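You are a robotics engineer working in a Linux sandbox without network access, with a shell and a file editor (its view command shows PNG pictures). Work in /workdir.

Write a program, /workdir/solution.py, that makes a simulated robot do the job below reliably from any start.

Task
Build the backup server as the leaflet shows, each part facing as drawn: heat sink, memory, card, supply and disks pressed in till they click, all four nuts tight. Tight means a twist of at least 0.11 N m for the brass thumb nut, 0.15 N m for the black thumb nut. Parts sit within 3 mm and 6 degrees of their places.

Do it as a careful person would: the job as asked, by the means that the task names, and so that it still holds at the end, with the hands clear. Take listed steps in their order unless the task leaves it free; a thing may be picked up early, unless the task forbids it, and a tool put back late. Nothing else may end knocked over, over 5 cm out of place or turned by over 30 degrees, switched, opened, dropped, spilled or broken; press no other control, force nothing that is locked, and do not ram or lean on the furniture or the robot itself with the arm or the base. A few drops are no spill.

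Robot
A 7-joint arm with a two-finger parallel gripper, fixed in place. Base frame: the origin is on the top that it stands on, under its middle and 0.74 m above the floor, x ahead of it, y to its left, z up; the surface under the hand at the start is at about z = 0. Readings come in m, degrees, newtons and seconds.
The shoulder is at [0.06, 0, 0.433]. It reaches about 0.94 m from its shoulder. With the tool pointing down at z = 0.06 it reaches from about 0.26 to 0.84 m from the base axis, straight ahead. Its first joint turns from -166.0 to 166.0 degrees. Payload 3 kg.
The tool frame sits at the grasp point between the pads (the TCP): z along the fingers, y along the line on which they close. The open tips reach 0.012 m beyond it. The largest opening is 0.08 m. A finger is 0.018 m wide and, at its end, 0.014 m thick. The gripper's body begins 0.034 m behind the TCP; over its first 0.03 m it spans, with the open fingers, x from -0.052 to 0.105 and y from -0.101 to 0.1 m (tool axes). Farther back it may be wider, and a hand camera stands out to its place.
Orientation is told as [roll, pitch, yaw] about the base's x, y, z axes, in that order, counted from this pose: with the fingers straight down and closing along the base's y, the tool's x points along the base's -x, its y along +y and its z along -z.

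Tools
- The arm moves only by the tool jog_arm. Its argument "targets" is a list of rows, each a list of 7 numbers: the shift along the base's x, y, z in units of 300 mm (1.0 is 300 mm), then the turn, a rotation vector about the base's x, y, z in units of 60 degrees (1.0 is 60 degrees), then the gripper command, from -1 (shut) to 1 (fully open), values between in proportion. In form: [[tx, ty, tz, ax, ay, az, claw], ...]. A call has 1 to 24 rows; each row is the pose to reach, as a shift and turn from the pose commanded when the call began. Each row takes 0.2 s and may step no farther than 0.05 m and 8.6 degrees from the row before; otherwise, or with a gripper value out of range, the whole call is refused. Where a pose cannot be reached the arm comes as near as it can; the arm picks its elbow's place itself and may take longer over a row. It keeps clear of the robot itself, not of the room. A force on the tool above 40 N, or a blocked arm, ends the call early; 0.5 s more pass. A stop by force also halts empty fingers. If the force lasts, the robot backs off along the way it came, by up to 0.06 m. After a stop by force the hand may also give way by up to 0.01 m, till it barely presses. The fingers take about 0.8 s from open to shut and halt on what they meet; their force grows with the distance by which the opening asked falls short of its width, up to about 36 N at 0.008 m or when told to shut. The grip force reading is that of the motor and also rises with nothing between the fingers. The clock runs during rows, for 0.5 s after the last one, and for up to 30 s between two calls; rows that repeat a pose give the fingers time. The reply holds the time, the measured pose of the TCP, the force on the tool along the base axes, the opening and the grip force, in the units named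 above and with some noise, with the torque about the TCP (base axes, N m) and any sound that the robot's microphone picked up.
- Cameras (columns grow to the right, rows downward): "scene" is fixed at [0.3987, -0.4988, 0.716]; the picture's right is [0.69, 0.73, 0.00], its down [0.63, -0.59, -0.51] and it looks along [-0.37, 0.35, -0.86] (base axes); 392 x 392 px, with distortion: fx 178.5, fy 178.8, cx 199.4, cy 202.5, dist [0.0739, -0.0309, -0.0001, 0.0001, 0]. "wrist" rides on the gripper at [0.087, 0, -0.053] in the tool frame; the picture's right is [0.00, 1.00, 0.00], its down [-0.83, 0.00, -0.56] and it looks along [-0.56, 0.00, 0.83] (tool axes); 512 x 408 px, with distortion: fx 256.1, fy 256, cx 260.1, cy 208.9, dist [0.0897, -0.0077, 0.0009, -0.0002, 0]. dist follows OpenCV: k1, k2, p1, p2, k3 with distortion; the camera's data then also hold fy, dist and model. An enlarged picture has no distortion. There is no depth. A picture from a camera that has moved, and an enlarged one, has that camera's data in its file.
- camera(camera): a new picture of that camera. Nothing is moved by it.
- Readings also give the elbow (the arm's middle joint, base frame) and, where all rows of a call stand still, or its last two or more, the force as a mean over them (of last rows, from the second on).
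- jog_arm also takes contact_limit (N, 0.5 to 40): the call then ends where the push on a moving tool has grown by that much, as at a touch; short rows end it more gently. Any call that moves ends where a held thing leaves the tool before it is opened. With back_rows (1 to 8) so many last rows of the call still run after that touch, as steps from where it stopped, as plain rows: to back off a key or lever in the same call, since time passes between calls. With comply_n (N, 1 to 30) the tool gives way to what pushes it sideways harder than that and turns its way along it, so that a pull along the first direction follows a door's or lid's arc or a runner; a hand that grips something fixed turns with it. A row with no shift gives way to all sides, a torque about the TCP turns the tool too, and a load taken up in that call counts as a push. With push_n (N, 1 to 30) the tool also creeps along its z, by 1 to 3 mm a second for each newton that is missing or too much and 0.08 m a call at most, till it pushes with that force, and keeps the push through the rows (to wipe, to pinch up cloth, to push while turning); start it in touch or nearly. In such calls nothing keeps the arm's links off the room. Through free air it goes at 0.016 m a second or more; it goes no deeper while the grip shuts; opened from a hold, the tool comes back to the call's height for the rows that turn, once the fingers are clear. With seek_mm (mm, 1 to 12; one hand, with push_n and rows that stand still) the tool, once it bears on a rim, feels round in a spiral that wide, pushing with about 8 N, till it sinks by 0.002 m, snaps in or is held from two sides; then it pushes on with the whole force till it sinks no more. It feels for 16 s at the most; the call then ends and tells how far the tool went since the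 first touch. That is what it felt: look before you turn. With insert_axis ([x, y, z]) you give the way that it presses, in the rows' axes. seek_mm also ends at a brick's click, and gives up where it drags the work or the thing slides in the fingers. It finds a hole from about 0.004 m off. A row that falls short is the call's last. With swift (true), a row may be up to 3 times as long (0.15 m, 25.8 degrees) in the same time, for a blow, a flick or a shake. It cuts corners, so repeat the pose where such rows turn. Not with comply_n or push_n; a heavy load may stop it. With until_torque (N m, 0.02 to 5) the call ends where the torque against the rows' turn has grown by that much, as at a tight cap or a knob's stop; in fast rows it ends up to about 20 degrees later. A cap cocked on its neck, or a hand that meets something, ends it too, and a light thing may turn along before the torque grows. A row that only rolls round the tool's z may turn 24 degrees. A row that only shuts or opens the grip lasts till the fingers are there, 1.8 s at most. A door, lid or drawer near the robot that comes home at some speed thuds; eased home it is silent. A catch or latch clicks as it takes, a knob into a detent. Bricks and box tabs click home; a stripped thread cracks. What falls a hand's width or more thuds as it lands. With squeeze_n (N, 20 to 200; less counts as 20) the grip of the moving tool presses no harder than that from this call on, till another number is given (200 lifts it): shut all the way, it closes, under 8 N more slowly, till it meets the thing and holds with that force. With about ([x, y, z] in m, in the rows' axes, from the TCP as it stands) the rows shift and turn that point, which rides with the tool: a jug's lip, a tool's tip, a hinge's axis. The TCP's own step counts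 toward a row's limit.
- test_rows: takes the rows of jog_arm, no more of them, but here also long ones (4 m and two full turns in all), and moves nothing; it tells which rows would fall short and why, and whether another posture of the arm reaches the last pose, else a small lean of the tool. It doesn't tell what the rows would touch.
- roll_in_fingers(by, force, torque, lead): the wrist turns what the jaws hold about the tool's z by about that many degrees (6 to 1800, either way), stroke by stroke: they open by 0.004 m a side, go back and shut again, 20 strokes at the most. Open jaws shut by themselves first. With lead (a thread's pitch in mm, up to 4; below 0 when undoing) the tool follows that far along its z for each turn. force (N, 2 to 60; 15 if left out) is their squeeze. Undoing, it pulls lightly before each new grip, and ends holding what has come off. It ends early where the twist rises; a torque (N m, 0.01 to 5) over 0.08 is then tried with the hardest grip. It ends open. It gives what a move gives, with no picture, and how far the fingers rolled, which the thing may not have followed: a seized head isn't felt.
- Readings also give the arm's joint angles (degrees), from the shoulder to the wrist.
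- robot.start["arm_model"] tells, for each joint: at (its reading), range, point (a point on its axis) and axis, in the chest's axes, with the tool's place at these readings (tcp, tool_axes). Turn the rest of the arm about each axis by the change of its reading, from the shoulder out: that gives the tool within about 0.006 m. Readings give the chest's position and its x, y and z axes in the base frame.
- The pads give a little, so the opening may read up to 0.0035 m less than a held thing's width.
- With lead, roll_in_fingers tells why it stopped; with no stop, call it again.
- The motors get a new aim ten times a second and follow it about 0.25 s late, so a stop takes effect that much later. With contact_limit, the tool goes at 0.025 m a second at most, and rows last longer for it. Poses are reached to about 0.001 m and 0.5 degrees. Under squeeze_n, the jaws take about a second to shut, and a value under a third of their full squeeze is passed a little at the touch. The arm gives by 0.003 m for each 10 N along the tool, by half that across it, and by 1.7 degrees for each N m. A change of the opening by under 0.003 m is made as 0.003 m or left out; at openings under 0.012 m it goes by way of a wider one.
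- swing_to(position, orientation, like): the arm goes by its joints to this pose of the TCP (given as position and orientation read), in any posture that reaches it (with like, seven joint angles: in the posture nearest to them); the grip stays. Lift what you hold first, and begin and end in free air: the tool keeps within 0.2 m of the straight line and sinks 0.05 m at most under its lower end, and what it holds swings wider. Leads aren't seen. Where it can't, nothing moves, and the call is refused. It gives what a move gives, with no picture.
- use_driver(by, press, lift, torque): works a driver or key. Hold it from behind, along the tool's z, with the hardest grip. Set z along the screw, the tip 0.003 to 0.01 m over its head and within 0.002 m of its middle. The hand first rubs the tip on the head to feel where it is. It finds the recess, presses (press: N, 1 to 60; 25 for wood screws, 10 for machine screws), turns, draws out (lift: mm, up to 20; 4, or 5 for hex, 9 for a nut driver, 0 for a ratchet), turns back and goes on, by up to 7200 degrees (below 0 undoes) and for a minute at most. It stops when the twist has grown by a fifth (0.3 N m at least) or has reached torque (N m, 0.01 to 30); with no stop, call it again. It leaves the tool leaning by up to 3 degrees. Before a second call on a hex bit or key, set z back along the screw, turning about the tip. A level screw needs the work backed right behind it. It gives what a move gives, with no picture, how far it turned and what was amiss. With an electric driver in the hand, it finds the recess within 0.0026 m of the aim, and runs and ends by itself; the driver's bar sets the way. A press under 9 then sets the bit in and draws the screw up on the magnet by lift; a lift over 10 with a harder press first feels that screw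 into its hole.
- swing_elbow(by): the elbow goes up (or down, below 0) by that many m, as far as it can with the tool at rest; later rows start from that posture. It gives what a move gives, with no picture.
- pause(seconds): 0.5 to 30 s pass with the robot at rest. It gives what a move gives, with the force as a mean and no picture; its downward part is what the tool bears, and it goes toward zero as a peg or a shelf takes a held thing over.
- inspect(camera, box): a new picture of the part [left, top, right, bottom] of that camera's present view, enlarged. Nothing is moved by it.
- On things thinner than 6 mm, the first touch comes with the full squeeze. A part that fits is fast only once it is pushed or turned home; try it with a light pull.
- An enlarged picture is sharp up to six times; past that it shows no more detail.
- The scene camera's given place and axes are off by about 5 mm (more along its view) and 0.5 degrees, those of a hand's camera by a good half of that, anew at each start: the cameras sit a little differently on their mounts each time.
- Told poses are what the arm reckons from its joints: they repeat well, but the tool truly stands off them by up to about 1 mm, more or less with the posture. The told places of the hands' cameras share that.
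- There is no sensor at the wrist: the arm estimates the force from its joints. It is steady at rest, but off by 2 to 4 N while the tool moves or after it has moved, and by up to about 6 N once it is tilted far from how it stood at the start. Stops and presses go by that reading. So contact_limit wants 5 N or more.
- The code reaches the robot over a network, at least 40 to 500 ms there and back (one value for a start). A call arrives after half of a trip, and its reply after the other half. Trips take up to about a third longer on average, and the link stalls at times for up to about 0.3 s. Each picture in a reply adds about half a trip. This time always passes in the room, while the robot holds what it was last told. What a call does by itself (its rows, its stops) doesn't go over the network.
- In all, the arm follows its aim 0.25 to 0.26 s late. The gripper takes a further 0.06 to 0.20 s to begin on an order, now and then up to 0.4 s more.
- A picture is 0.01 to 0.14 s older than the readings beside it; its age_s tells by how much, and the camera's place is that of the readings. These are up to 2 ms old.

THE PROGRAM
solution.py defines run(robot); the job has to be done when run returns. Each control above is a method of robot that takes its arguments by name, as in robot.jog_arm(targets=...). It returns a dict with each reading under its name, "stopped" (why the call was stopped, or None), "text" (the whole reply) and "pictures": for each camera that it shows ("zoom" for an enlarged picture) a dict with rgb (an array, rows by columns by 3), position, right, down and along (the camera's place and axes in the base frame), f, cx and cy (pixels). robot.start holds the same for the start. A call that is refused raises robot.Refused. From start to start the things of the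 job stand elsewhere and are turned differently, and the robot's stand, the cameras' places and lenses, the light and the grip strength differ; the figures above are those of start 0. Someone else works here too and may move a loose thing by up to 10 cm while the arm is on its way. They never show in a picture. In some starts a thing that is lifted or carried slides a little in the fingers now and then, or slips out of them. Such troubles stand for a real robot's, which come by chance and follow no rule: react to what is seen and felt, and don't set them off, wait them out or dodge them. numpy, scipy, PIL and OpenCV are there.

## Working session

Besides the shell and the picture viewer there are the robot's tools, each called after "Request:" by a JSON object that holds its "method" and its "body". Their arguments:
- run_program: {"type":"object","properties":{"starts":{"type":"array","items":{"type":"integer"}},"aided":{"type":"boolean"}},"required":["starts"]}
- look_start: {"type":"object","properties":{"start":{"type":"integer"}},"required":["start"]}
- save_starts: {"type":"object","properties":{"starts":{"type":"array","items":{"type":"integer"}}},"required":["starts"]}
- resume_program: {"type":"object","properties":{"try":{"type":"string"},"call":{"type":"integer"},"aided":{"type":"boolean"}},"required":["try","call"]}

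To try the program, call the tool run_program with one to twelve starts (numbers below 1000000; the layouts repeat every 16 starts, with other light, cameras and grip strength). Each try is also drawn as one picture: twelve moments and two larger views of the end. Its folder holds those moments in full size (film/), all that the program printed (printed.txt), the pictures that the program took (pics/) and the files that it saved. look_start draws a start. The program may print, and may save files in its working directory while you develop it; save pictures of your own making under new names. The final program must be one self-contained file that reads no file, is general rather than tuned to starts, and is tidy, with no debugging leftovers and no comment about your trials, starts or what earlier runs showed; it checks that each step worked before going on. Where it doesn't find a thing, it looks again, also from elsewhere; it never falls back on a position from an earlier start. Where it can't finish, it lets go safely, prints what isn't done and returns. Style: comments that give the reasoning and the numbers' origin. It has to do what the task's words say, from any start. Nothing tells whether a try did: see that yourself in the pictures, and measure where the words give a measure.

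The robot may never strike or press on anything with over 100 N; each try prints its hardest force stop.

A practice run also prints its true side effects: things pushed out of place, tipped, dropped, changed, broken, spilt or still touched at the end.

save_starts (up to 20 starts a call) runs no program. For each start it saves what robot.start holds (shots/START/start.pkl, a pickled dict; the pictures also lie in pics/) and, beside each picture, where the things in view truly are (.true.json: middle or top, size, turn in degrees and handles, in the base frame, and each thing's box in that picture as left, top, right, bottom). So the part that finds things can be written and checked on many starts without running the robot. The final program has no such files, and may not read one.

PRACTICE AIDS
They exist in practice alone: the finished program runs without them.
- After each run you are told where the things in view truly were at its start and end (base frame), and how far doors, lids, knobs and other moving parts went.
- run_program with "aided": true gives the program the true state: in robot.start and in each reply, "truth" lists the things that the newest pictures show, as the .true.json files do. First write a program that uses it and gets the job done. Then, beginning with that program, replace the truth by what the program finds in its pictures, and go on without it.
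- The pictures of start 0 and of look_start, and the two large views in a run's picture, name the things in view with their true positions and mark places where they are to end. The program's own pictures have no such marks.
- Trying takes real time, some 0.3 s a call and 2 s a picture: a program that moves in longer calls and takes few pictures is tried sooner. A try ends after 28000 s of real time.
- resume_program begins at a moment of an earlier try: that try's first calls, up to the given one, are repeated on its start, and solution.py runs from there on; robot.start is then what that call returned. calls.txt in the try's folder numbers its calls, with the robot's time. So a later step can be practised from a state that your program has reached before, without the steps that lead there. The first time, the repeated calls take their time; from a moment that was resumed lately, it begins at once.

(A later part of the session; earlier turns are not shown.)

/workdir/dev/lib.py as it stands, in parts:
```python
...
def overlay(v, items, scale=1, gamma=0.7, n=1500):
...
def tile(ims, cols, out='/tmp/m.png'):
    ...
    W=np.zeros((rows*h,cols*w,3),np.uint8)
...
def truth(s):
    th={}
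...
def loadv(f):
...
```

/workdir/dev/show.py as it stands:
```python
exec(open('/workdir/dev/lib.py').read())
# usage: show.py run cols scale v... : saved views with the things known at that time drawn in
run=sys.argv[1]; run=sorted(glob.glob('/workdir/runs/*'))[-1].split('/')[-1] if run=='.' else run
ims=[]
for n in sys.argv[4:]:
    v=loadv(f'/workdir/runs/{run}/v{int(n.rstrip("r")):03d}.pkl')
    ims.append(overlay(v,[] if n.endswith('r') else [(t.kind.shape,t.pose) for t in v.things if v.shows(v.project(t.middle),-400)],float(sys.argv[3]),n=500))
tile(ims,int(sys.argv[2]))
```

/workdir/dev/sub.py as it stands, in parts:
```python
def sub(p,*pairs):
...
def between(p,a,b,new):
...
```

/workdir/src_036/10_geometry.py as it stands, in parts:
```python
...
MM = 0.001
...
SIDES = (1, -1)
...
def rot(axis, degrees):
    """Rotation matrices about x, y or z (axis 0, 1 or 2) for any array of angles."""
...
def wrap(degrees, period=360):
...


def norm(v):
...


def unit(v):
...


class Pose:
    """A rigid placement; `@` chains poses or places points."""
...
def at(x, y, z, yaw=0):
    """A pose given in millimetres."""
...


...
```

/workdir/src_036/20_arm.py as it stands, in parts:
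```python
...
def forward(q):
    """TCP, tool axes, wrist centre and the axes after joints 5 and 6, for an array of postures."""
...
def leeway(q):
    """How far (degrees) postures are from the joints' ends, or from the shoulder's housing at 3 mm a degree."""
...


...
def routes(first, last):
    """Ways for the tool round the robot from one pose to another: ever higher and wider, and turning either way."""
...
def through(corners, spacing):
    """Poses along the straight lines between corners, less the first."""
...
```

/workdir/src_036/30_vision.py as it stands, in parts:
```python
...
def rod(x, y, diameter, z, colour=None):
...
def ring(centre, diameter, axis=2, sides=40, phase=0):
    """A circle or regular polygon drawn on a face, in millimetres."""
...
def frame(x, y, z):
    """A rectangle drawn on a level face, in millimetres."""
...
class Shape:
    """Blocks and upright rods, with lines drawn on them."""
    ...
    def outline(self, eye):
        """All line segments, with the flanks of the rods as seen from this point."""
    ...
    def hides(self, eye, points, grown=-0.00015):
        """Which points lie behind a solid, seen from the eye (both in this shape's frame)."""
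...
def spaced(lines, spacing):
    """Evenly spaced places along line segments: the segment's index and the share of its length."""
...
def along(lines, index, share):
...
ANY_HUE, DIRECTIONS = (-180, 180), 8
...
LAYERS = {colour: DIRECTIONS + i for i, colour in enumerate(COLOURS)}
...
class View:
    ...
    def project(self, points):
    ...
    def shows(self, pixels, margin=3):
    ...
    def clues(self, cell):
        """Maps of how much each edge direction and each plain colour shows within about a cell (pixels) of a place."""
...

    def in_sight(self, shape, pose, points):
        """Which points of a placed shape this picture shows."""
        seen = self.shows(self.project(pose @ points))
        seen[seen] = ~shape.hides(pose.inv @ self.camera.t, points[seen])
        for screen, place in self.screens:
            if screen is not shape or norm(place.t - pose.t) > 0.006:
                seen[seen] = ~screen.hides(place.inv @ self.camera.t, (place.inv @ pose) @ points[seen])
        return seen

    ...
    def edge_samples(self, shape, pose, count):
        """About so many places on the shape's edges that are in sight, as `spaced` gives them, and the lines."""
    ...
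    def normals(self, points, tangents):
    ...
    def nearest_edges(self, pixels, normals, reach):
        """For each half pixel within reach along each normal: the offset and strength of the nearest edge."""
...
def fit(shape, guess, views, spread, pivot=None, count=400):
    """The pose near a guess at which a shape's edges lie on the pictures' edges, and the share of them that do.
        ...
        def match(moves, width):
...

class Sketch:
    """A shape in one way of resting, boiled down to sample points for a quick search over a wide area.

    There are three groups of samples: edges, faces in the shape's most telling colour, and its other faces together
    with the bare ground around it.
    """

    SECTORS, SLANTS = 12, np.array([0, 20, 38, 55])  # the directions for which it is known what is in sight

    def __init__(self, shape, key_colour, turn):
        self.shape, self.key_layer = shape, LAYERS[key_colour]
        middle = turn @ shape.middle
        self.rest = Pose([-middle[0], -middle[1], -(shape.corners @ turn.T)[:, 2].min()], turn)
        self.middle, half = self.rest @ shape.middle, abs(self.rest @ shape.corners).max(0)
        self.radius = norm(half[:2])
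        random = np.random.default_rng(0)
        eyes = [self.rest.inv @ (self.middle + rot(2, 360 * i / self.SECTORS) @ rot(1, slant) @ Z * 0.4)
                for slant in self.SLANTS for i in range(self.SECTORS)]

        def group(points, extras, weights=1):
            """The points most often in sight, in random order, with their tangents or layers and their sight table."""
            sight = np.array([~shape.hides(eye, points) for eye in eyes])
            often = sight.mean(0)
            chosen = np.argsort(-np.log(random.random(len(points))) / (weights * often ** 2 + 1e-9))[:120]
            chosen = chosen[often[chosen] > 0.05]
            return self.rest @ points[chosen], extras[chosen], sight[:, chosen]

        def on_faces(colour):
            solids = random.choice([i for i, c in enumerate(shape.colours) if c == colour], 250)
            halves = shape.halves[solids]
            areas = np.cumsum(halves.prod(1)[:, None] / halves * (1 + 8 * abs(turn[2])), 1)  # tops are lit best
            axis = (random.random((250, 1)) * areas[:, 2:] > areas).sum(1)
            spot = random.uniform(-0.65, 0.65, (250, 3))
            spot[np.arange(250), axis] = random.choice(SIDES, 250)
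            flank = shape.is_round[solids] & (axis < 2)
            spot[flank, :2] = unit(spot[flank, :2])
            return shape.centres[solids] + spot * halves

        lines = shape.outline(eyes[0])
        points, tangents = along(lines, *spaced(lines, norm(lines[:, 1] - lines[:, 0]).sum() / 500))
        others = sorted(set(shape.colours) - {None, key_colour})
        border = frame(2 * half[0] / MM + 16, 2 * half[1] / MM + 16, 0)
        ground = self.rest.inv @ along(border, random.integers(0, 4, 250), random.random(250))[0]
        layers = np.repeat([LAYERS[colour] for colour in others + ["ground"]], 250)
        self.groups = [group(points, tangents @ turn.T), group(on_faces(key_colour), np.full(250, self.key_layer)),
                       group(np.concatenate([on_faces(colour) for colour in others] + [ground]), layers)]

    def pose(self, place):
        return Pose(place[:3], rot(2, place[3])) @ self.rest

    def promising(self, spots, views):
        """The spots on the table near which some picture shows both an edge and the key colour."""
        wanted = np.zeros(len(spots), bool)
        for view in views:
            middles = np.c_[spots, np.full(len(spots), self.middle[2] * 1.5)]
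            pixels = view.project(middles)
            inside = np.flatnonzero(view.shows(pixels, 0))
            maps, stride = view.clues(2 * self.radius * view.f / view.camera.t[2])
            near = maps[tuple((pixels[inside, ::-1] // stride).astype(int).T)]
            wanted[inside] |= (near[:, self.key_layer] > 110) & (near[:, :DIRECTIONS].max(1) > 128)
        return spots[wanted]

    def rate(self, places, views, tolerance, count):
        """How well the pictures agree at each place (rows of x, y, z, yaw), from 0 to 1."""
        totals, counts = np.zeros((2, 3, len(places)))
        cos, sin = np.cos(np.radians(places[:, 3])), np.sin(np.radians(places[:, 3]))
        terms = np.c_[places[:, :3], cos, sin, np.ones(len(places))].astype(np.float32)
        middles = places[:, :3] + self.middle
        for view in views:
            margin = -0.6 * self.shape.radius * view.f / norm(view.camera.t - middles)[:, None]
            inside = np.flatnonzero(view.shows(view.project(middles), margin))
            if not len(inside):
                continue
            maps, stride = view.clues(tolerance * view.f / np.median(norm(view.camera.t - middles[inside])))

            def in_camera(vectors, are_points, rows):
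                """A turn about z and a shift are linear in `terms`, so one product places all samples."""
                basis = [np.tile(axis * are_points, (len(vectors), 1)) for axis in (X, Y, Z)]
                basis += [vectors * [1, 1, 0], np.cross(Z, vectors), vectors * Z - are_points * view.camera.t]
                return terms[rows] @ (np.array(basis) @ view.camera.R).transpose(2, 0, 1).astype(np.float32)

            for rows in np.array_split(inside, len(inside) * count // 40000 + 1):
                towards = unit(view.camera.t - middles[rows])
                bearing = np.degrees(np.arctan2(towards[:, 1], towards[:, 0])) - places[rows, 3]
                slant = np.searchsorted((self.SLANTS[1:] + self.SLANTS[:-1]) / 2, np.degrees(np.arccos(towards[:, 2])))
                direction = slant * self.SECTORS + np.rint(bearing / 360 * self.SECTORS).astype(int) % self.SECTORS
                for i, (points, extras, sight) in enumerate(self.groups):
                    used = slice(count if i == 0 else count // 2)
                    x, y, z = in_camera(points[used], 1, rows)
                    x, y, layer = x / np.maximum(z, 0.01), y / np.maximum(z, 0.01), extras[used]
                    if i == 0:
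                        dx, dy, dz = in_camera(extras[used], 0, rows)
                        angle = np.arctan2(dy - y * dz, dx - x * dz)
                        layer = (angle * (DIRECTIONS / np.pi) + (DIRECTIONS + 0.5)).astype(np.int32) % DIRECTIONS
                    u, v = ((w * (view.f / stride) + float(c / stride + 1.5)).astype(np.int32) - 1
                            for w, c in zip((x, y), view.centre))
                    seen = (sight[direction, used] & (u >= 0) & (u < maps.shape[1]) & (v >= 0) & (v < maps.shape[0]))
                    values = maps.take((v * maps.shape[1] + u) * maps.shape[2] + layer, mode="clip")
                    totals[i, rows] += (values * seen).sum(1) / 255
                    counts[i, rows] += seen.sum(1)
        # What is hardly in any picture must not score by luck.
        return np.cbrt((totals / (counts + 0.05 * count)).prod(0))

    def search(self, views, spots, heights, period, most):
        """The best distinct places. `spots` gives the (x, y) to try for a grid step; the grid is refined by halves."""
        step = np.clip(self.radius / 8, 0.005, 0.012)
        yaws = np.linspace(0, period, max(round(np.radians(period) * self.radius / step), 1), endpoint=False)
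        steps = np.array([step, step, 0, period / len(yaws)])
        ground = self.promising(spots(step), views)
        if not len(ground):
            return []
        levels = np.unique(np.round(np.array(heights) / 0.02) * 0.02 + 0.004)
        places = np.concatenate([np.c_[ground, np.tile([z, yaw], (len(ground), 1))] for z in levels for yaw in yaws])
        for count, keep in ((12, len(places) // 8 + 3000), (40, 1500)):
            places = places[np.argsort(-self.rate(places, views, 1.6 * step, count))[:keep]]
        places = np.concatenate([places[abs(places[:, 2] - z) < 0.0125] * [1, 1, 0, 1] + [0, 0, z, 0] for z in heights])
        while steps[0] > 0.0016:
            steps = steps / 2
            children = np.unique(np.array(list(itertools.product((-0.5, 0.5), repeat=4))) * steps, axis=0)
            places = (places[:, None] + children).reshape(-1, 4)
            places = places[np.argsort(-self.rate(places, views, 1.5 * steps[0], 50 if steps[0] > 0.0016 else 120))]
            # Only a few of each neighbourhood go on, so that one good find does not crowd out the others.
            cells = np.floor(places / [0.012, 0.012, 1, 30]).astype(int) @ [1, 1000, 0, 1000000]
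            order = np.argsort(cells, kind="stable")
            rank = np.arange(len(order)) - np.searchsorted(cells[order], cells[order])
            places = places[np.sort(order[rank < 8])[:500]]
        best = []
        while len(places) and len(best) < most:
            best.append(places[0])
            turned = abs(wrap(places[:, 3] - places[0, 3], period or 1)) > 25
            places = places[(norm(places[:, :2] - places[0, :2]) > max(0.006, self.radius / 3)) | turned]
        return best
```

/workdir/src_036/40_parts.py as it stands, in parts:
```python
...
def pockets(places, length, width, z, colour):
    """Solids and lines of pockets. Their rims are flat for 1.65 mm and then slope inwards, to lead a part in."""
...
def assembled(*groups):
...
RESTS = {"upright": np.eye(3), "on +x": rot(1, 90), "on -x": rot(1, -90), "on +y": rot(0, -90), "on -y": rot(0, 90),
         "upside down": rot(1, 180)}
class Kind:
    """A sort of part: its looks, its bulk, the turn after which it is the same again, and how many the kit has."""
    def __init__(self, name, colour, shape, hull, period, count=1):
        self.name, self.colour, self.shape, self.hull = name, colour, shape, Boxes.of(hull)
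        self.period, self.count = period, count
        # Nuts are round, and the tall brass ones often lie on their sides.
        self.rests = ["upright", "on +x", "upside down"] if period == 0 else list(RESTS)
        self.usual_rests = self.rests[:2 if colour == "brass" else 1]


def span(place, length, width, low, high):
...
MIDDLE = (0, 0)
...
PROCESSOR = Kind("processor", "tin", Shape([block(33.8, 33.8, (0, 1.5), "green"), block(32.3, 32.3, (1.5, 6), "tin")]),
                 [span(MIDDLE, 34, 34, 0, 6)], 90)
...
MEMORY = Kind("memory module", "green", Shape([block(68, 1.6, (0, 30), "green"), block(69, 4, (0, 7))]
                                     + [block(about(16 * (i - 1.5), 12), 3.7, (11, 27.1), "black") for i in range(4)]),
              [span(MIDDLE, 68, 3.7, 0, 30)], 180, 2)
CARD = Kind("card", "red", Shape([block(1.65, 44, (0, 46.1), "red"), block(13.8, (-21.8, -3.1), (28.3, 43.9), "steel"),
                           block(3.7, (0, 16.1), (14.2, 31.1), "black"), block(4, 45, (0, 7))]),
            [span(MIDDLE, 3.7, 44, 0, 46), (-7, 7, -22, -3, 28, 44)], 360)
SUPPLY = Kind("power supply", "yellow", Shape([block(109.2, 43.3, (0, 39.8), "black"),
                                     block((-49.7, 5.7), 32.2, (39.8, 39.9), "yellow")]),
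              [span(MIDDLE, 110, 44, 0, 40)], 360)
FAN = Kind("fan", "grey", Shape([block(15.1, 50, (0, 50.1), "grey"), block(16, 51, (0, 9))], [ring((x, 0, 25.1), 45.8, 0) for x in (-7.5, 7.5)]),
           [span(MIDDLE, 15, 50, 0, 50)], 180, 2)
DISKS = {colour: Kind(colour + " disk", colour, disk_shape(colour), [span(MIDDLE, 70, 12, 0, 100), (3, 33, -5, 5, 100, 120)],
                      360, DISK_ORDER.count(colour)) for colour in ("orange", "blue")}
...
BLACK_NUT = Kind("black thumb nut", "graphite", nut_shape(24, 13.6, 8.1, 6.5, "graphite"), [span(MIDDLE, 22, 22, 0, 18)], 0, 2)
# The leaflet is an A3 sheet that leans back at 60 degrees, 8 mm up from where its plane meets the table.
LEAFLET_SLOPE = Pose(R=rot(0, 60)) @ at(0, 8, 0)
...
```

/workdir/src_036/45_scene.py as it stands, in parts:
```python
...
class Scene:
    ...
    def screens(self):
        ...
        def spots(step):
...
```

View /tmp/m.png

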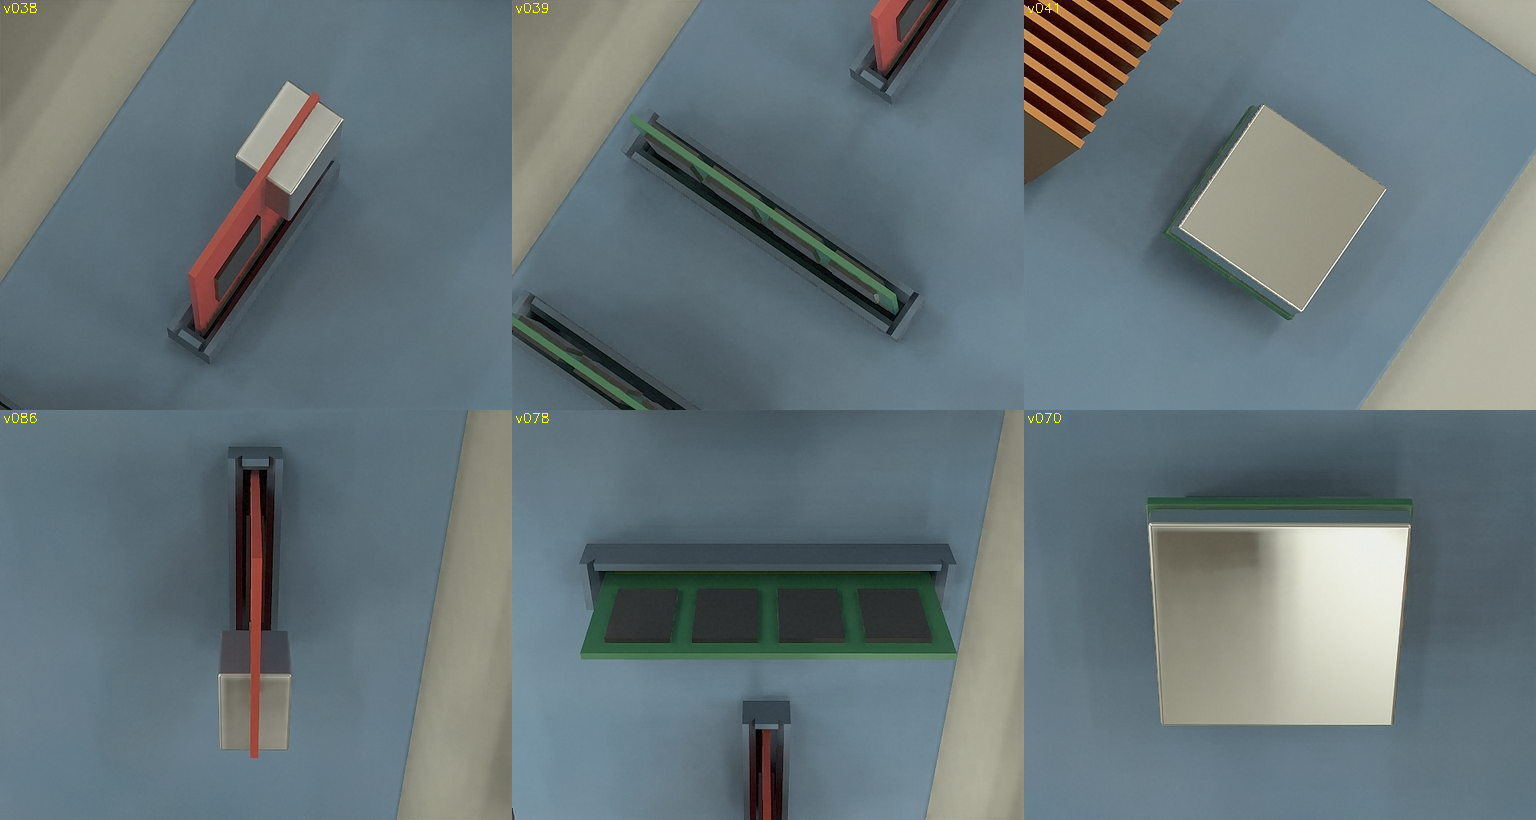

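```bash
cd /workdir && export OPENBLAS_NUM_THREADS=1 && cat > dev/b_hold.py <<'E'
exec(open('/workdir/dev/lib.py').read())
run='036_start0'
def case(kind,n):
    v=loadv(f'runs/{run}/v{n:03d}.pkl'); 
    t=min((t for t in v.things if t.kind is kind),key=lambda t:norm(v.project(t.middle)-v.size/2),default=None)
    if t is None or norm(v.project(t.middle)-v.size/2)>120:
        w=loadv(f'runs/{run}/v{n+1:03d}.pkl'); t=min((t for t in w.things if t.kind is kind),key=lambda t:norm(v.project(t.middle)-v.size/2))
    p,s=fit(kind.shape,t.pose,[v],(1,1,0.3,0.3,0.3,1)); v.screens=[v.screens[0],(kind.shape,p)]
    return v,p
def score(shape,cs):
    out=[]
    for v,p in cs:
        v2=v; pts,tg=along(*v.edge_samples(shape,p@at(0,0,0.001),200))
        px=v.project(p@pts); o,s=v.nearest_edges(px,v.normals(p@pts,tg@p.R.T),4)
        out.append(np.mean(s[:,8]*np.exp(-0.5*(o[:,8]/1.2)**2)))
    return np.mean(out)
for kind,ns,x0 in ((MEMORY,(39,40,78,82),(75,10.5,7)),(CARD,(38,86),(10.5,51,7)),(FAN,(17,18,94,98),(21,56,10)),(DISKS['blue'],(13,14,15,102,110,114),(77,19,20))):
    cs=[case(kind,n) for n in ns]
    best=max(((score(assembled(pockets([(0,0)],l,w,(0,h),'mat')),cs),l,w,h) for l in x0[0]+np.arange(-3,3.1,1) for w in x0[1]+np.arange(-3,3.1,1) for h in x0[2]+np.arange(-3,5.1,1)))
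    x0=best[1:]
    best=max(((score(assembled(pockets([(0,0)],l,w,(0,h),'mat')),cs),l,w,h) for l in x0[0]+np.arange(-.6,.7,.3) for w in x0[1]+np.arange(-.6,.7,.3) for h in x0[2]+np.arange(-.6,.7,.3)))
    print(kind.name,np.round(best,2),[round(p.t[2]/MM,1) for v,p in cs])
E
time python3 dev/b_hold.py; python3 dev/show.py 036_start7 3 1 113r 124r 118r
```

```text
memory module [ 0.84 76.   11.5   8.  ] [np.float64(8.0), np.float64(8.0), np.float64(8.5), np.float64(8.4)]
card [ 0.82 11.5  52.    8.  ] [np.float64(7.8), np.float64(8.0)]
fan [ 0.81 23.   58.3  10.  ] [np.float64(8.6), np.float64(8.7), np.float64(8.3), np.float64(8.4)]
blue disk [ 0.53 78.3  20.3  22.3 ] [np.float64(7.8), np.float64(8.0), np.float64(8.5), np.float64(7.6), np.float64(8.1), np.float64(7.8)]
real	0m14.181s
user	0m14.072s
sys	0m0.104s
```

View /tmp/m.png

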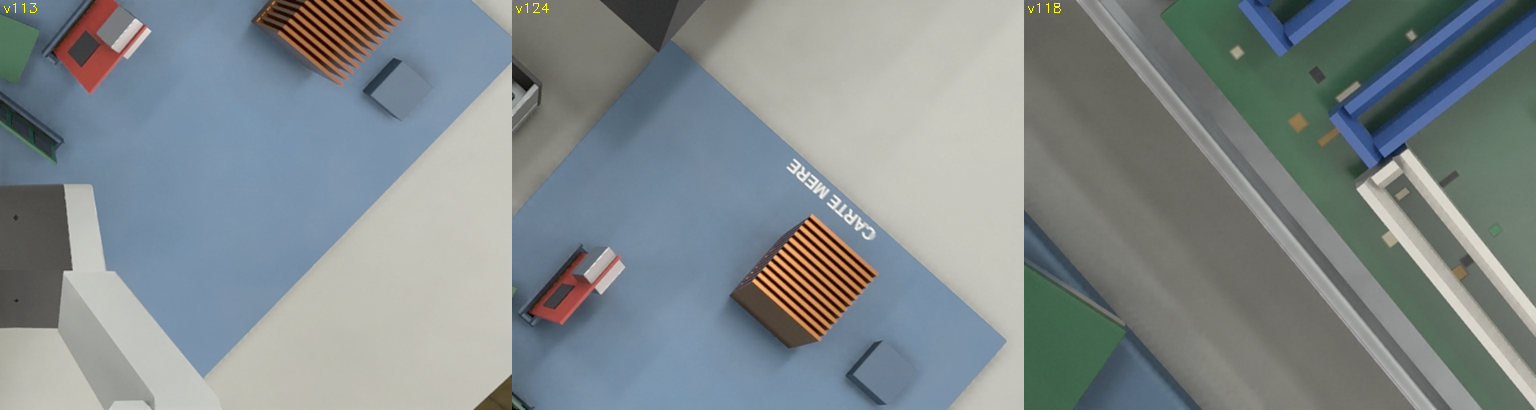

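```bash
cd /workdir && export OPENBLAS_NUM_THREADS=1 && cat dev/sub.py && cat > /tmp/sw.py <<'E'
import re,sys
for run in sys.argv[1:]:
    L=open(f'/workdir/runs/{run}/log.txt').read().split('\n'); held=None; out=[]
    T=open(f'/workdir/runs/{run}/trace.txt').read().split('\n')
    seq=[]
    for l in T:
        m=re.match(r'(\d+) (jog_arm|swing_to) .* t ([\d.]+) \[(.*?)\] .* w ([\d.]+) ([\d.]+) q \[(.*?)\]',l)
        if m: seq.append((int(m[1]),m[2],[float(x) for x in m[4].split()],float(m[5]),float(m[6]),[int(x) for x in m[7].split()]))
    i=0
    while i<len(seq):
        if seq[i][1]=='swing_to':
            j=i
            while j<len(seq) and seq[j][1]=='swing_to': j+=1
            if seq[i-1][4]>15 and seq[i-1][3]>0.005: print(run[-7:],seq[i][0],'w',round(seq[i-1][3]*1000),seq[i-1][5],'->',seq[j-1][5],'z',round(seq[i-1][2][2]),round(max(s[2][2] for s in seq[i:j])))
            i=j
        else: i+=1
E
python3 /tmp/sw.py 036_start0 036_start1 036_start8 036_start13 | tr -d ','
```

```text
def sub(p,*pairs):
    p='/workdir/'+p; s=open(p).read()
    for a,b in pairs:
        assert s.count(a)==1,(p,a,s.count(a))
        s=s.replace(a,b)
    open(p,'w').write(s)
def between(p,a,b,new):
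    p='/workdir/'+p; s=open(p).read(); assert s.count(a)==1,(a,s.count(a))
    i=s.index(a); j=s.index(b,i) if b else len(s)
    open(p,'w').write(s[:i]+new+s[j:])
_start0 107 w 22 [34 24 -28 174 -36 -19 -47] -> [-4 23 1 157 -122 0 29] z 100 187
_start0 623 w 14 [-80 19 16 155 -37 8 -28] -> [-13 17 -21 160 -123 -7 89] z 129 300
_start0 695 w 70 [-154 -60 106 135 78 58 -102] -> [-81 14 51 152 149 -22 -182] z 178 318
_start0 949 w 22 [-7 48 -56 144 85 38 -135] -> [-91 9 63 161 151 -17 -180] z 106 240
_start1 610 w 44 [20 31 -19 136 -144 -17 -124] -> [23 30 -21 136 -145 -19 -122] z 110 118
_start1 658 w 14 [-79 18 15 156 -38 8 -27] -> [-9 17 -20 160 -122 -6 91] z 130 300
_start1 694 w 14 [-99 -74 94 162 89 74 118] -> [-42 16 19 162 -63 6 36] z 200 328
_start1 734 w 70 [-89 20 32 141 -26 24 -34] -> [11 16 -55 152 -146 -23 102] z 178 307
_start1 970 w 22 [12 71 -67 144 97 61 -127] -> [-87 10 65 161 150 -17 -177] z 105 321
_start8 167 w 22 [25 34 19 133 143 -18 73] -> [12 41 0 115 0 24 -173] z 98 207
_start8 288 w 17 [-42 50 52 167 -141 99 -18] -> [34 25 -2 162 -121 63 7] z 115 189
_start8 420 w 17 [-18 66 43 81 -42 83 -168] -> [-108 28 0 150 26 62 1] z 101 584
_start8 796 w 49 [-43 25 -45 153 77 42 11] -> [84 46 -62 164 64 34 -87] z 119 261
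_start8 870 w 14 [41 59 -69 169 104 56 -81] -> [-1 17 -15 159 43 6 -12] z 129 257
_start8 913 w 70 [-16 14 -40 152 28 19 -37] -> [-80 11 51 155 154 -20 -140] z 178 305
_start8 1023 w 70 [9 -11 -60 174 -38 14 32] -> [-69 16 38 146 155 -23 -144] z 190 415
_start8 1072 w 70 [-116 33 45 131 135 -33 -171] -> [-71 20 39 141 152 -26 -144] z 167 307
_start8 1181 w 15 [-93 -6 70 174 35 10 -12] -> [-64 18 38 147 148 -22 -132] z 178 287
_start8 1326 w 22 [-69 29 41 130 144 -33 -135] -> [-35 5 -2 160 0 15 9] z 186 233
start13 331 w 16 [115 -31 -158 155 102 -29 -162] -> [1 38 38 147 148 -22 -114] z 116 284
start13 756 w 32 [-51 25 29 169 -103 15 -101] -> [4 26 -10 157 -142 -6 -44] z 97 97
start13 992 w 14 [-12 56 66 138 -76 57 -155] -> [19 22 -35 160 -134 -14 -63] z 129 265
start13 1044 w 14 [-25 22 -42 159 -104 -15 40] -> [24 22 -41 159 -106 -15 89] z 130 231
start13 1094 w 70 [14 23 -59 150 33 27 105] -> [-59 11 38 157 154 -23 0] z 176 308
start13 1173 w 70 [5 24 -45 141 39 26 107] -> [-69 13 51 154 151 -21 6] z 177 358
start13 1323 w 15 [15 77 -67 131 96 64 65] -> [-56 12 47 157 149 -18 17] z 90 371
start13 1418 w 21 [-85 23 1 157 38 -1 -24] -> [40 29 13 144 -43 9 -166] z 99 430
start13 1499 w 22 [-1 46 -50 143 63 28 72] -> [-65 9 50 164 155 -24 6] z 104 263
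start13 1685 w 22 [-84 -43 108 162 3 32 118] -> [-80 -52 110 161 21 34 106] z 188 187
```

```bash
cd /workdir && export OPENBLAS_NUM_THREADS=1 && cat > /tmp/sw2.py <<'E'
exec(open('/workdir/dev/lib.py').read())
import subprocess
out=subprocess.run('python3 /tmp/sw.py 036_start0 036_start1 036_start8 036_start13',shell=True,capture_output=True,text=True).stdout
def traced(q,poses):
    room=[]
    for options in map(postures,poses):
        if not len(options): return None,-9
        step=abs(options-q); d=np.maximum(step[:,3:].max(1),step[:,:3].max(1)/2)
        k=np.argmin(d-1.0*np.minimum(leeway(options),12))
        if d[k]>25: return None,-8
        q=options[k]; room.append(leeway(q[None])[0])
    return q,min(room)
for l in out.strip().split('\n'):
    a,b=[np.array(eval(x),float) for x in re.findall(r'\[.*?\]',l)]
    A,B=[Pose(*forward(q)[:2]) for q in (a,b)]
    res=[]
    for turn,route in list(routes(A,B))[:2]:
        way=through([A]+route,0.02)[::-1]+[A]
        q,room=traced(b,way)
        res.append((round(turn),None if q is None else q.round().astype(int).tolist(),round(float(room),1)))
    print(l[:14],int(a[4]),int(b[4]),res)
E
python3 /tmp/sw2.py | tr -d ','
```

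```text
_start0 107 w  -36 -122 [(0 [-7 23 3 158 -122 1 28] 16.2) (-360 None -8.0)]
_start0 623 w  -37 -123 [(1 [-37 34 -26 127 -144 -26 88] 7.2) (-359 None -8.0)]
_start0 695 w  78 149 [(0 None -8.0) (360 None -8.0)]
_start0 949 w  85 151 [(0 None -8.0) (360 None -8.0)]
_start1 610 w  -144 -145 [(0 [19 31 -18 136 -146 -17 -122] 14.0) (-360 None -8.0)]
_start1 658 w  -38 -122 [(3 [-37 33 -25 128 -147 -25 91] 8.1) (-357 None -8.0)]
_start1 694 w  89 -63 [(-158 [-134 57 87 162 -82 58 -137] -3.3) (202 None -8.0)]
_start1 734 w  -26 -146 [(4 None -8.0) (-356 None -8.0)]
_start1 970 w  97 150 [(6 None -8.0) (-354 None -8.0)]
_start8 167 w  143 0 [(1 [42 23 2 159 34 -2 -173] 14.9) (-359 None -8.0)]
_start8 288 w  -141 -121 [(0 [31 25 2 162 -120 64 7] 11.7) (-360 None -8.0)]
_start8 420 w  -42 26 [(-48 None -8.0) (312 None -8.0)]
_start8 796 w  77 64 [(-146 None -8.0) (214 [-36 29 -51 153 80 46 10] 9.8)]
_start8 870 w  104 43 [(-1 [-83 13 29 173 54 -8 -62] 0.7) (359 None -8.0)]
_start8 913 w  28 154 [(0 None -8.0) (360 None -8.0)]
_start8 1023 w -38 155 [(1 [-74 16 42 146 154 -23 -143] 9.5) (-359 None -8.0)]
_start8 1072 w 135 152 [(1 [-103 29 28 128 152 -29 -188] 1.3) (-359 None -8.0)]
_start8 1181 w 35 148 [(0 [-66 18 40 147 148 -22 -131] 10.8) (-360 None -8.0)]
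_start8 1326 w 144 0 [(-1 [-42 4 5 161 -2 16 10] 13.4) (359 None -8.0)]
start13 331 w  102 148 [(-14 [-37 30 -6 149 130 -18 -188] 0.6) (346 None -8.0)]
start13 756 w  -103 -142 [(-1 [4 26 -9 157 -143 -6 -44] 17.0) (359 None -8.0)]
start13 992 w  -76 -134 [(-85 None -8.0) (275 [126 39 -53 140 56 37 118] 1.0)]
start13 1044 w -104 -106 [(3 [-42 21 -19 150 -144 -12 85] 12.9) (-357 None -8.0)]
start13 1094 w 33 154 [(3 None -8.0) (-357 None -8.0)]
start13 1173 w 39 151 [(3 None -8.0) (-357 None -8.0)]
start13 1323 w 96 149 [(3 None -8.0) (-357 None -8.0)]
start13 1418 w 38 -43 [(-2 None -8.0) (358 [-92 22 0 159 2 -3 4] 14.4)]
start13 1499 w 63 155 [(1 None -8.0) (-359 None -8.0)]
start13 1685 w 3 21 [(0 [-80 -51 110 161 20 34 106] 12.6) (360 None -8.0)]
```

```bash
cd /workdir && export OPENBLAS_NUM_THREADS=1 && cat > /tmp/e1.py <<'E'
exec(open('/workdir/dev/sub.py').read())
sub('src/30_vision.py',
('''    def in_sight(self, shape, pose, points):
''','''    def play_down_known(self):
        """Weakens the edges of known things in the maps, so that a search goes by what is new."""
        maps = self.clues(1)[0]
        known = np.zeros((*maps.shape[:2], DIRECTIONS), np.uint8)
        for shape, pose in self.screens:
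            if len(shape.lines):
                points, tangents = along(*self.edge_samples(shape, pose, 3000))
                u, v = np.rint(self.project(pose @ points)).astype(int).T
                normals = self.normals(pose @ points, tangents @ pose.R.T)
                layer = np.rint(np.arctan2(-normals[:, 0], normals[:, 1]) / np.pi * DIRECTIONS).astype(int)
                for turn in (-1, 0, 1):
                    known[v, u, (layer + turn) % DIRECTIONS] = 1
        reach = int(1.5 + 0.001 * self.f / self.camera.t[2])  # the known poses are good to about 1 mm
        maps[..., :DIRECTIONS] //= 1 + 2 * cv2.dilate(known, np.ones((2 * reach + 1,) * 2, np.uint8))
        self.maps = {1: maps}
        return self

    def in_sight(self, shape, pose, points):
'''))
between('src/30_vision.py','class Sketch:',None,'''class Sketch:
    """A shape in one way of resting, boiled down to sample points for a quick search over a wide area.

    There are three groups of samples: edges, faces in the shape's most telling colour, and its other faces together
    with the bare ground around it. A place is a row of x, y, the height of the underside, yaw, and tips about x and y.
    """

    SECTORS, SLANTS = 12, np.array([0, 20, 38, 55])  # the directions for which it is known what is in sight

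    def __init__(self, shape, key_colour, turn):
        self.shape, self.key_layer = shape, LAYERS[key_colour]
        self.rest = Pose(-turn @ shape.middle, turn)
        half = abs(self.rest @ shape.corners).max(0)
        self.middle, self.radius = half * Z, norm(half[:2])
        random = np.random.default_rng(0)
        eyes = [self.rest.inv @ (rot(2, 360 * i / self.SECTORS) @ rot(1, slant) @ Z * 0.4)
                for slant in self.SLANTS for i in range(self.SECTORS)]

        def group(points, extras):
            """The points most often in sight, in random order, with their tangents or layers and their sight table."""
            sight = np.array([~shape.hides(eye, points) for eye in eyes])
            often = sight.mean(0)
            chosen = np.argsort(-np.log(random.random(len(points))) / (often ** 2 + 1e-9))[:120]
            chosen = chosen[often[chosen] > 0.05]
            return self.rest @ points[chosen], extras[chosen], sight[:, chosen]

        def on_faces(colour):
            solids = random.choice([i for i, c in enumerate(shape.colours) if c == colour], 250)
            halves = shape.halves[solids]
            areas = np.cumsum(halves.prod(1)[:, None] / halves * (1 + 8 * abs(turn[2])), 1)  # tops are lit best
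            axis = (random.random((250, 1)) * areas[:, 2:] > areas).sum(1)
            spot = random.uniform(-0.65, 0.65, (250, 3))
            spot[np.arange(250), axis] = random.choice(SIDES, 250)
            flank = shape.is_round[solids] & (axis < 2)
            spot[flank, :2] = unit(spot[flank, :2])
            return shape.centres[solids] + spot * halves

        lines = shape.outline(eyes[0])
        points, tangents = along(lines, *spaced(lines, norm(lines[:, 1] - lines[:, 0]).sum() / 500))
        others = sorted(set(shape.colours) - {None, key_colour})
        border = frame(2 * half[0] / MM + 16, 2 * half[1] / MM + 16, -half[2] / MM)
        ground = self.rest.inv @ along(border, random.integers(0, 4, 250), random.random(250))[0]
        layers = np.repeat([LAYERS[colour] for colour in others + ["ground"]], 250)
        self.groups = [group(points, tangents @ turn.T), group(on_faces(key_colour), np.full(250, self.key_layer)),
                       group(np.concatenate([on_faces(colour) for colour in others] + [ground]), layers)]

    @staticmethod
    def turns(places):
        return rot(0, places[..., 4]) @ rot(1, places[..., 5]) @ rot(2, places[..., 3])

    def pose(self, place):
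        return Pose(place[:3] + self.middle, self.turns(place)) @ self.rest

    def promising(self, spots, views):
        """Those of the spots (x, y and level) near which some picture shows both an edge and the key colour."""
        wanted = np.zeros(len(spots), bool)
        for view in views:
            pixels = view.project(spots + 1.5 * self.middle)
            inside = np.flatnonzero(view.shows(pixels, 0))
            maps, stride = view.clues(2 * self.radius * view.f / view.camera.t[2])
            near = maps[tuple((pixels[inside, ::-1] // stride).astype(int).T)]
            wanted[inside] |= (near[:, self.key_layer] > 110) & (near[:, :DIRECTIONS].max(1) > 128)
        return spots[wanted]

    def rate(self, places, views, tolerance, count, fallen):
        """How well the pictures agree at each place, from 0 to 1. A fallen part may lie on anything."""
        totals, counts = np.zeros((2, 3, len(places)))
        middles, turns = places[:, :3] + self.middle, self.turns(places).astype(np.float32)
        for view in views:
            margin = -0.6 * self.shape.radius * view.f / norm(view.camera.t - middles)[:, None]
            inside = np.flatnonzero(view.shows(view.project(middles), margin))
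            if not len(inside):
                continue
            maps, stride = view.clues(tolerance * view.f / np.median(norm(view.camera.t - middles[inside])))
            for rows in np.array_split(inside, len(inside) * count // 40000 + 1):
                towards = unit(np.einsum("nji,nj->ni", turns[rows], view.camera.t - middles[rows]))
                sector = np.rint(np.arctan2(towards[:, 1], towards[:, 0]) / 2 / np.pi * self.SECTORS).astype(int)
                slant = np.searchsorted((self.SLANTS[1:] + self.SLANTS[:-1]) / 2, np.degrees(np.arccos(towards[:, 2])))
                direction = slant * self.SECTORS + sector % self.SECTORS
                # In the camera's frame, with the coordinate as the first index.
                axes = np.tensordot(view.camera.R.astype(np.float32), turns[rows], (0, 1))
                origins = (view.camera.inv @ middles[rows]).T[..., None].astype(np.float32)
                for i, (points, extras, sight) in enumerate(self.groups):
                    used = slice(count if i == 0 else count // 2)
                    x, y, z = axes @ points[used].T.astype(np.float32) + origins
                    x, y, layer = x / np.maximum(z, 0.01), y / np.maximum(z, 0.01), extras[used]
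                    if i == 0:
                        dx, dy, dz = axes @ extras[used].T.astype(np.float32)
                        angle = np.arctan2(dy - y * dz, dx - x * dz)
                        layer = (angle * (DIRECTIONS / np.pi) + (DIRECTIONS + 0.5)).astype(np.int32) % DIRECTIONS
                    u, v = ((w * (view.f / stride) + float(c / stride + 1.5)).astype(np.int32) - 1
                            for w, c in zip((x, y), view.centre))
                    seen = sight[direction, used] & (u >= 0) & (u < maps.shape[1]) & (v >= 0) & (v < maps.shape[0])
                    values = maps.take((v * maps.shape[1] + u) * maps.shape[2] + layer, mode="clip")
                    totals[i, rows] += (values * seen).sum(1) / 255
                    counts[i, rows] += seen.sum(1)
        edges, key, around = totals / (counts + 0.05 * count)  # what is hardly in any picture must not score by luck
        return edges ** 0.6 * (key * (0.5 + 0.5 * around)) ** 0.3 if fallen else np.cbrt(edges * key * around)

    def search(self, views, spots, heights, period, most, fallen=False):
        """The best distinct places. `spots` gives the (x, y) to try for a grid step; the grid is refined at random.
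        A fallen part may also be tipped, and between the heights."""
        random = np.random.default_rng(0)
        step = np.clip(self.radius / 8, 0.005, 0.012)
        yaws = np.linspace(0, period, max(round(np.radians(period) * self.radius / step), 1), endpoint=False)
        steps = np.array([step, step, 0.02 * fallen, period / len(yaws), 22 * fallen, 22 * fallen])

        def best(places, tolerance, count, keep):
            return places[np.argsort(-self.rate(places, views, tolerance, count, fallen))[:keep]]

        ground, places = spots(step), []
        for level in np.unique(np.round(np.array(heights) / 0.02) * 0.02 + 0.004):
            near = self.promising(np.c_[ground, np.full(len(ground), level)], views)
            layer = np.c_[np.repeat(near, len(yaws), 0), np.tile(yaws, len(near)), np.zeros((len(near) * len(yaws), 2))]
            for tip in (0, 20) if fallen else (0,):
                layer[:, 4:] = random.normal(0, tip, (len(layer), 2))
                places.append(best(layer, 1.6 * step, 12, len(layer) // 8 + 3000))
        places = best(np.concatenate(places), 1.6 * step, 40, 3000 if fallen else 1500)
        if not fallen:
            places = np.concatenate([places[abs(places[:, 2] - z) < 0.0125] * [1, 1, 0, 1, 1, 1] + np.pad(z * Z, (0, 3))
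                                     for z in heights])
        while steps[0] > 0.0016 and len(places):
            steps = steps * 0.7
            children = places + random.normal(0, 0.4, (11 if fallen else 5, *places.shape)) * steps
            places = best(np.r_[places, children.reshape(-1, 6)], 1.5 * steps[0], 50 if steps[0] > 0.0025 else 120, None)
            # Only a few of each neighbourhood go on, so that one good find does not crowd out the others.
            cells = np.floor(places[:, :4] / [0.012, 0.012, 1, 30]).astype(int) @ [1, 1000, 0, 1000000]
            order = np.argsort(cells, kind="stable")
            rank = np.arange(len(order)) - np.searchsorted(cells[order], cells[order])
            places = places[np.sort(order[rank < (24 if fallen else 8)])[:500]]
        found = []
        while len(places) and len(found) < most:
            found.append(places[0])
            turned = abs(wrap(places[:, 3] - places[0, 3], period or 1)) > 25
            places = places[(norm(places[:, :2] - places[0, :2]) > max(0.006, self.radius / 3)) | turned]
        return found
''')
sub('src/40_parts.py',
('''        # Nuts are round, and the tall brass ones often lie on their sides.
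        self.rests = ["upright", "on +x", "upside down"] if period == 0 else list(RESTS)
        self.usual_rests = self.rests[:2 if colour == "brass" else 1]
''','''        # Nuts are round, and they come lying any way up.
        self.rests = ["upright", "on +x", "upside down"] if period == 0 else list(RESTS)
        self.usual_rests = self.rests if period == 0 else ["upright"]

    def rest_at(self, pose):
        """The way of resting that a pose comes nearest to."""
        return max(RESTS, key=lambda rest: RESTS[rest][2] @ pose.R[2])

    def colour_in(self, rest):
        """The most telling colour: the supply's label and the processor's lid may be out of sight."""
        hidden = self is SUPPLY and rest != "upright" or self is PROCESSOR and rest == "upside down"
        return self.shape.colours[0] if hidden else self.colour
'''),
('''# The leaflet is an A3 sheet''','''

def fixture(length, width, z, is_pocket=False):
    """A mat, or a stand or pocket on one."""
    solids, rim = pockets([MIDDLE], length, width, z, "mat")
    return Kind("fixture", "mat", Shape(solids, rim * is_pocket), [span(MIDDLE, length, width, *z)], 180)


# What keeps a part upright on its mat, in the part's frame.
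HOLDERS = {PROCESSOR: fixture(24, 24, (-8, 0)), MEMORY: fixture(76, 11.5, (0, 8), True),
           CARD: fixture(11.5, 52, (0, 8), True), FAN: fixture(23, 58.3, (0, 10), True),
           **dict.fromkeys(DISKS.values(), fixture(78.3, 20.3, (0, 22), True))}
# The leaflet is an A3 sheet'''))
E
python3 /tmp/e1.py; grep -n "def tint" -A12 src/45_scene.py | head -3
cat > dev/b_bnut.py <<'E'
exec(open('/workdir/dev/lib.py').read())
ims=[]
for n in (204,206,207,209,210,212,213,218,220,231):
    v=loadv(f'runs/036_start13/v{n:03d}.pkl'); ims.append(overlay(v,[(t.kind.shape,t.pose) for t in v.things if t.kind is BLACK_NUT],0.6,gamma=0.5,n=100))
tile(ims,5)
E
python3 dev/b_bnut.py; grep -n "black" runs/036_start13/log.txt | grep "examine" | cut -c1-170 | head -20
```

```text
128:    def tint(self, kind, pose, views):
129-        """The share of a part's most telling colour that the pictures show where it should be."""
130-        sketch = self.sketch(kind, "upright")
24:  examine v020 black thumb nut [0.76, 0.77, 0.41, 0.75, 0.43, 0.75] [ 202.22 -381.69    8.13] 2 0.00
26:  examine v021 black thumb nut [0.73, 0.73, 0.55, 0.47, 0.54, 0.48] [  45.62 -351.83   -6.76] 0 0.60
28:  examine v022 black thumb nut [0.65, 0.55, 0.53, 0.48, 0.54, 0.44] [  48.3  -351.58   -0.01] 0 0.00
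34:  examine v029 black thumb nut [0.33, 0.33, 0.28, 0.25, 0.29, 0.24] [ 250.96 -261.27   -0.04] -2 0.00
36:  examine v030 black thumb nut [0.27, 0.27, 0.21, 0.21, 0.23, 0.21] [ 219.98 -261.16   -0.05] 1 0.00
38:  examine v031 black thumb nut [0.28, 0.29, 0.23, 0.2, 0.23, 0.2] [ 212.09 -261.17   -0.03] -3 0.00
40:  examine v032 black thumb nut [0.25, 0.31, 0.24, 0.24, 0.23, 0.22] [ 243.69 -261.34    7.98] -1 0.00
42:  examine v033 black thumb nut [0.32, 0.3, 0.27, 0.25, 0.27, 0.25] [ 250.9  -261.27   -0.02] 1 0.00
62:  examine v059 black thumb nut [0.42, 0.13, 0.19, 0.26, 0.0, 0.26] [120.64 212.18  -1.53] -2 12.00
64:  examine v064 black thumb nut [0.22, 0.31, 0.24, 0.33, 0.24, 0.34] [394.15 -67.08   8.01] -1 0.00
66:  examine v069 black thumb nut [0.23, 0.26, 0.21, 0.2, 0.17, 0.22] [ 247.78 -259.01    8.  ] 0 0.00
68:  examine v078 black thumb nut [0.71, 0.71, 0.61, 0.44, 0.61, 0.44] [  45.73 -352.87   -6.09] 0 0.90
557:  examine v204 black thumb nut [0.73, 0.72, 0.54, 0.43, 0.54, 0.49] [  45.72 -351.75   -6.81] -2 0.70
559:  examine v205 black thumb nut [0.68, 0.68, 0.66, 0.54, 0.66, 0.53] [  45.13 -351.96   18.12] -40 180.00
561:  examine v206 black thumb nut [0.69, 0.68, 0.66, 0.53, 0.66, 0.53] [  45.12 -351.96   18.11] 157 180.00
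563:  examine v207 black thumb nut [0.53, 0.43, 0.54, 0.45, 0.55, 0.44] [  48.37 -351.52    0.04] 1 0.00
565:  examine v208 black thumb nut [0.24, 0.25, 0.26, 0.21, 0.25, 0.22] [  58.35 -345.59   10.97] -151 90.00
567:  examine v209 black thumb nut [0.27, 0.25, 0.24, 0.23, 0.25, 0.22] [  57.99 -344.68   11.  ] 34 90.00
569:  examine v210 black thumb nut [0.57, 0.58, 0.55, 0.52, 0.55, 0.52] [  45.18 -352.5    18.08] 162 180.00
572:  examine v211 black thumb nut [0.6, 0.59, 0.56, 0.26, 0.56, 0.25] [  45.15 -352.36   18.23] -73 180.00
```

View /tmp/m.png

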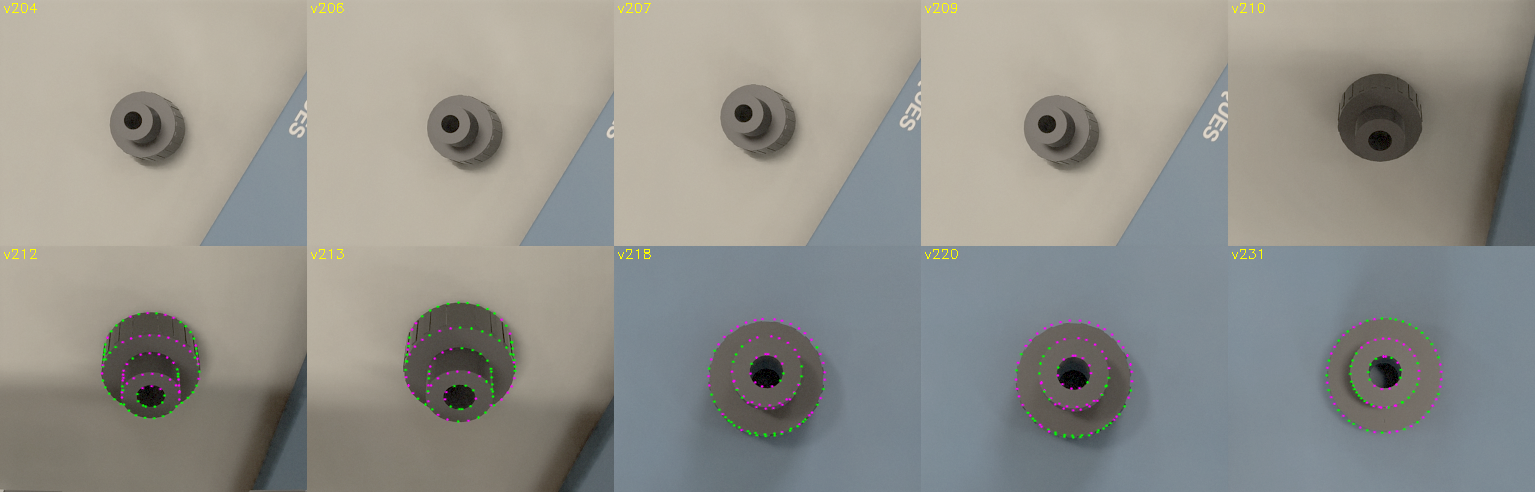

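```bash
cd /workdir && export OPENBLAS_NUM_THREADS=1 && cat > dev/b_bnut.py <<'E'
exec(open('/workdir/dev/lib.py').read())
from scipy.optimize import minimize
def shape(p):
    head,neck,nh,hh,bore=p; top=nh+hh
    return Shape([rod(0,0,head,(nh,top),'graphite'),rod(0,0,neck,(0,nh),'graphite')],[ring((0,0,z),bore) for z in (0,top)])
D=[(loadv(f'runs/036_start13/v{n:03d}.pkl'),(45.15,-352.2)) for n in (204,207,210,212,213)]
for v,_ in D: v.screens=v.screens[:1]
def sc(p,show=False):
    s=shape(p); out=[]
    for v,xy in D:
        g=Pose(np.array([*xy,p[2]+p[3]])*MM,rot(1,180)); q,sh=fit(s,g,[v],(1,1,0.1,0.05,0.05,0.05),count=200); out.append(sh)
    if show: print(np.round(p,2),np.round(out,2))
    return np.mean(out)
p=np.array([24,13.6,8.1,10,6.5]); best=sc(p,True)
for st in (0.8,0.4,0.2):
    for _ in range(2):
        for i in range(5):
            for s in (1,-1):
                q=p.copy(); q[i]+=s*st; r=sc(q)
                if r>best: p,best=q,r
    sc(p,True)
E
time python3 dev/b_bnut.py; grep -h "black thumb nut" shots/13/pics/000_scene.true.json | head -2 | cut -c1-100; python3 - <<'E'
exec(open('/workdir/dev/lib.py').read())
print([t for t in truth(13) if 'black' in t['name']])
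E
```

```text
[24.  13.6  8.1 10.   6.5] [0.67 0.67 0.57 0.6  0.56]
[24.  14.4  8.1 10.   6.5] [0.67 0.68 0.65 0.63 0.6 ]
[24.  14.   8.1 10.   6.5] [0.72 0.73 0.69 0.75 0.73]
[24.  14.   8.1 10.   6.7] [0.71 0.72 0.7  0.78 0.75]
[]
real	0m5.762s
user	0m5.609s
sys	0m0.152s
```

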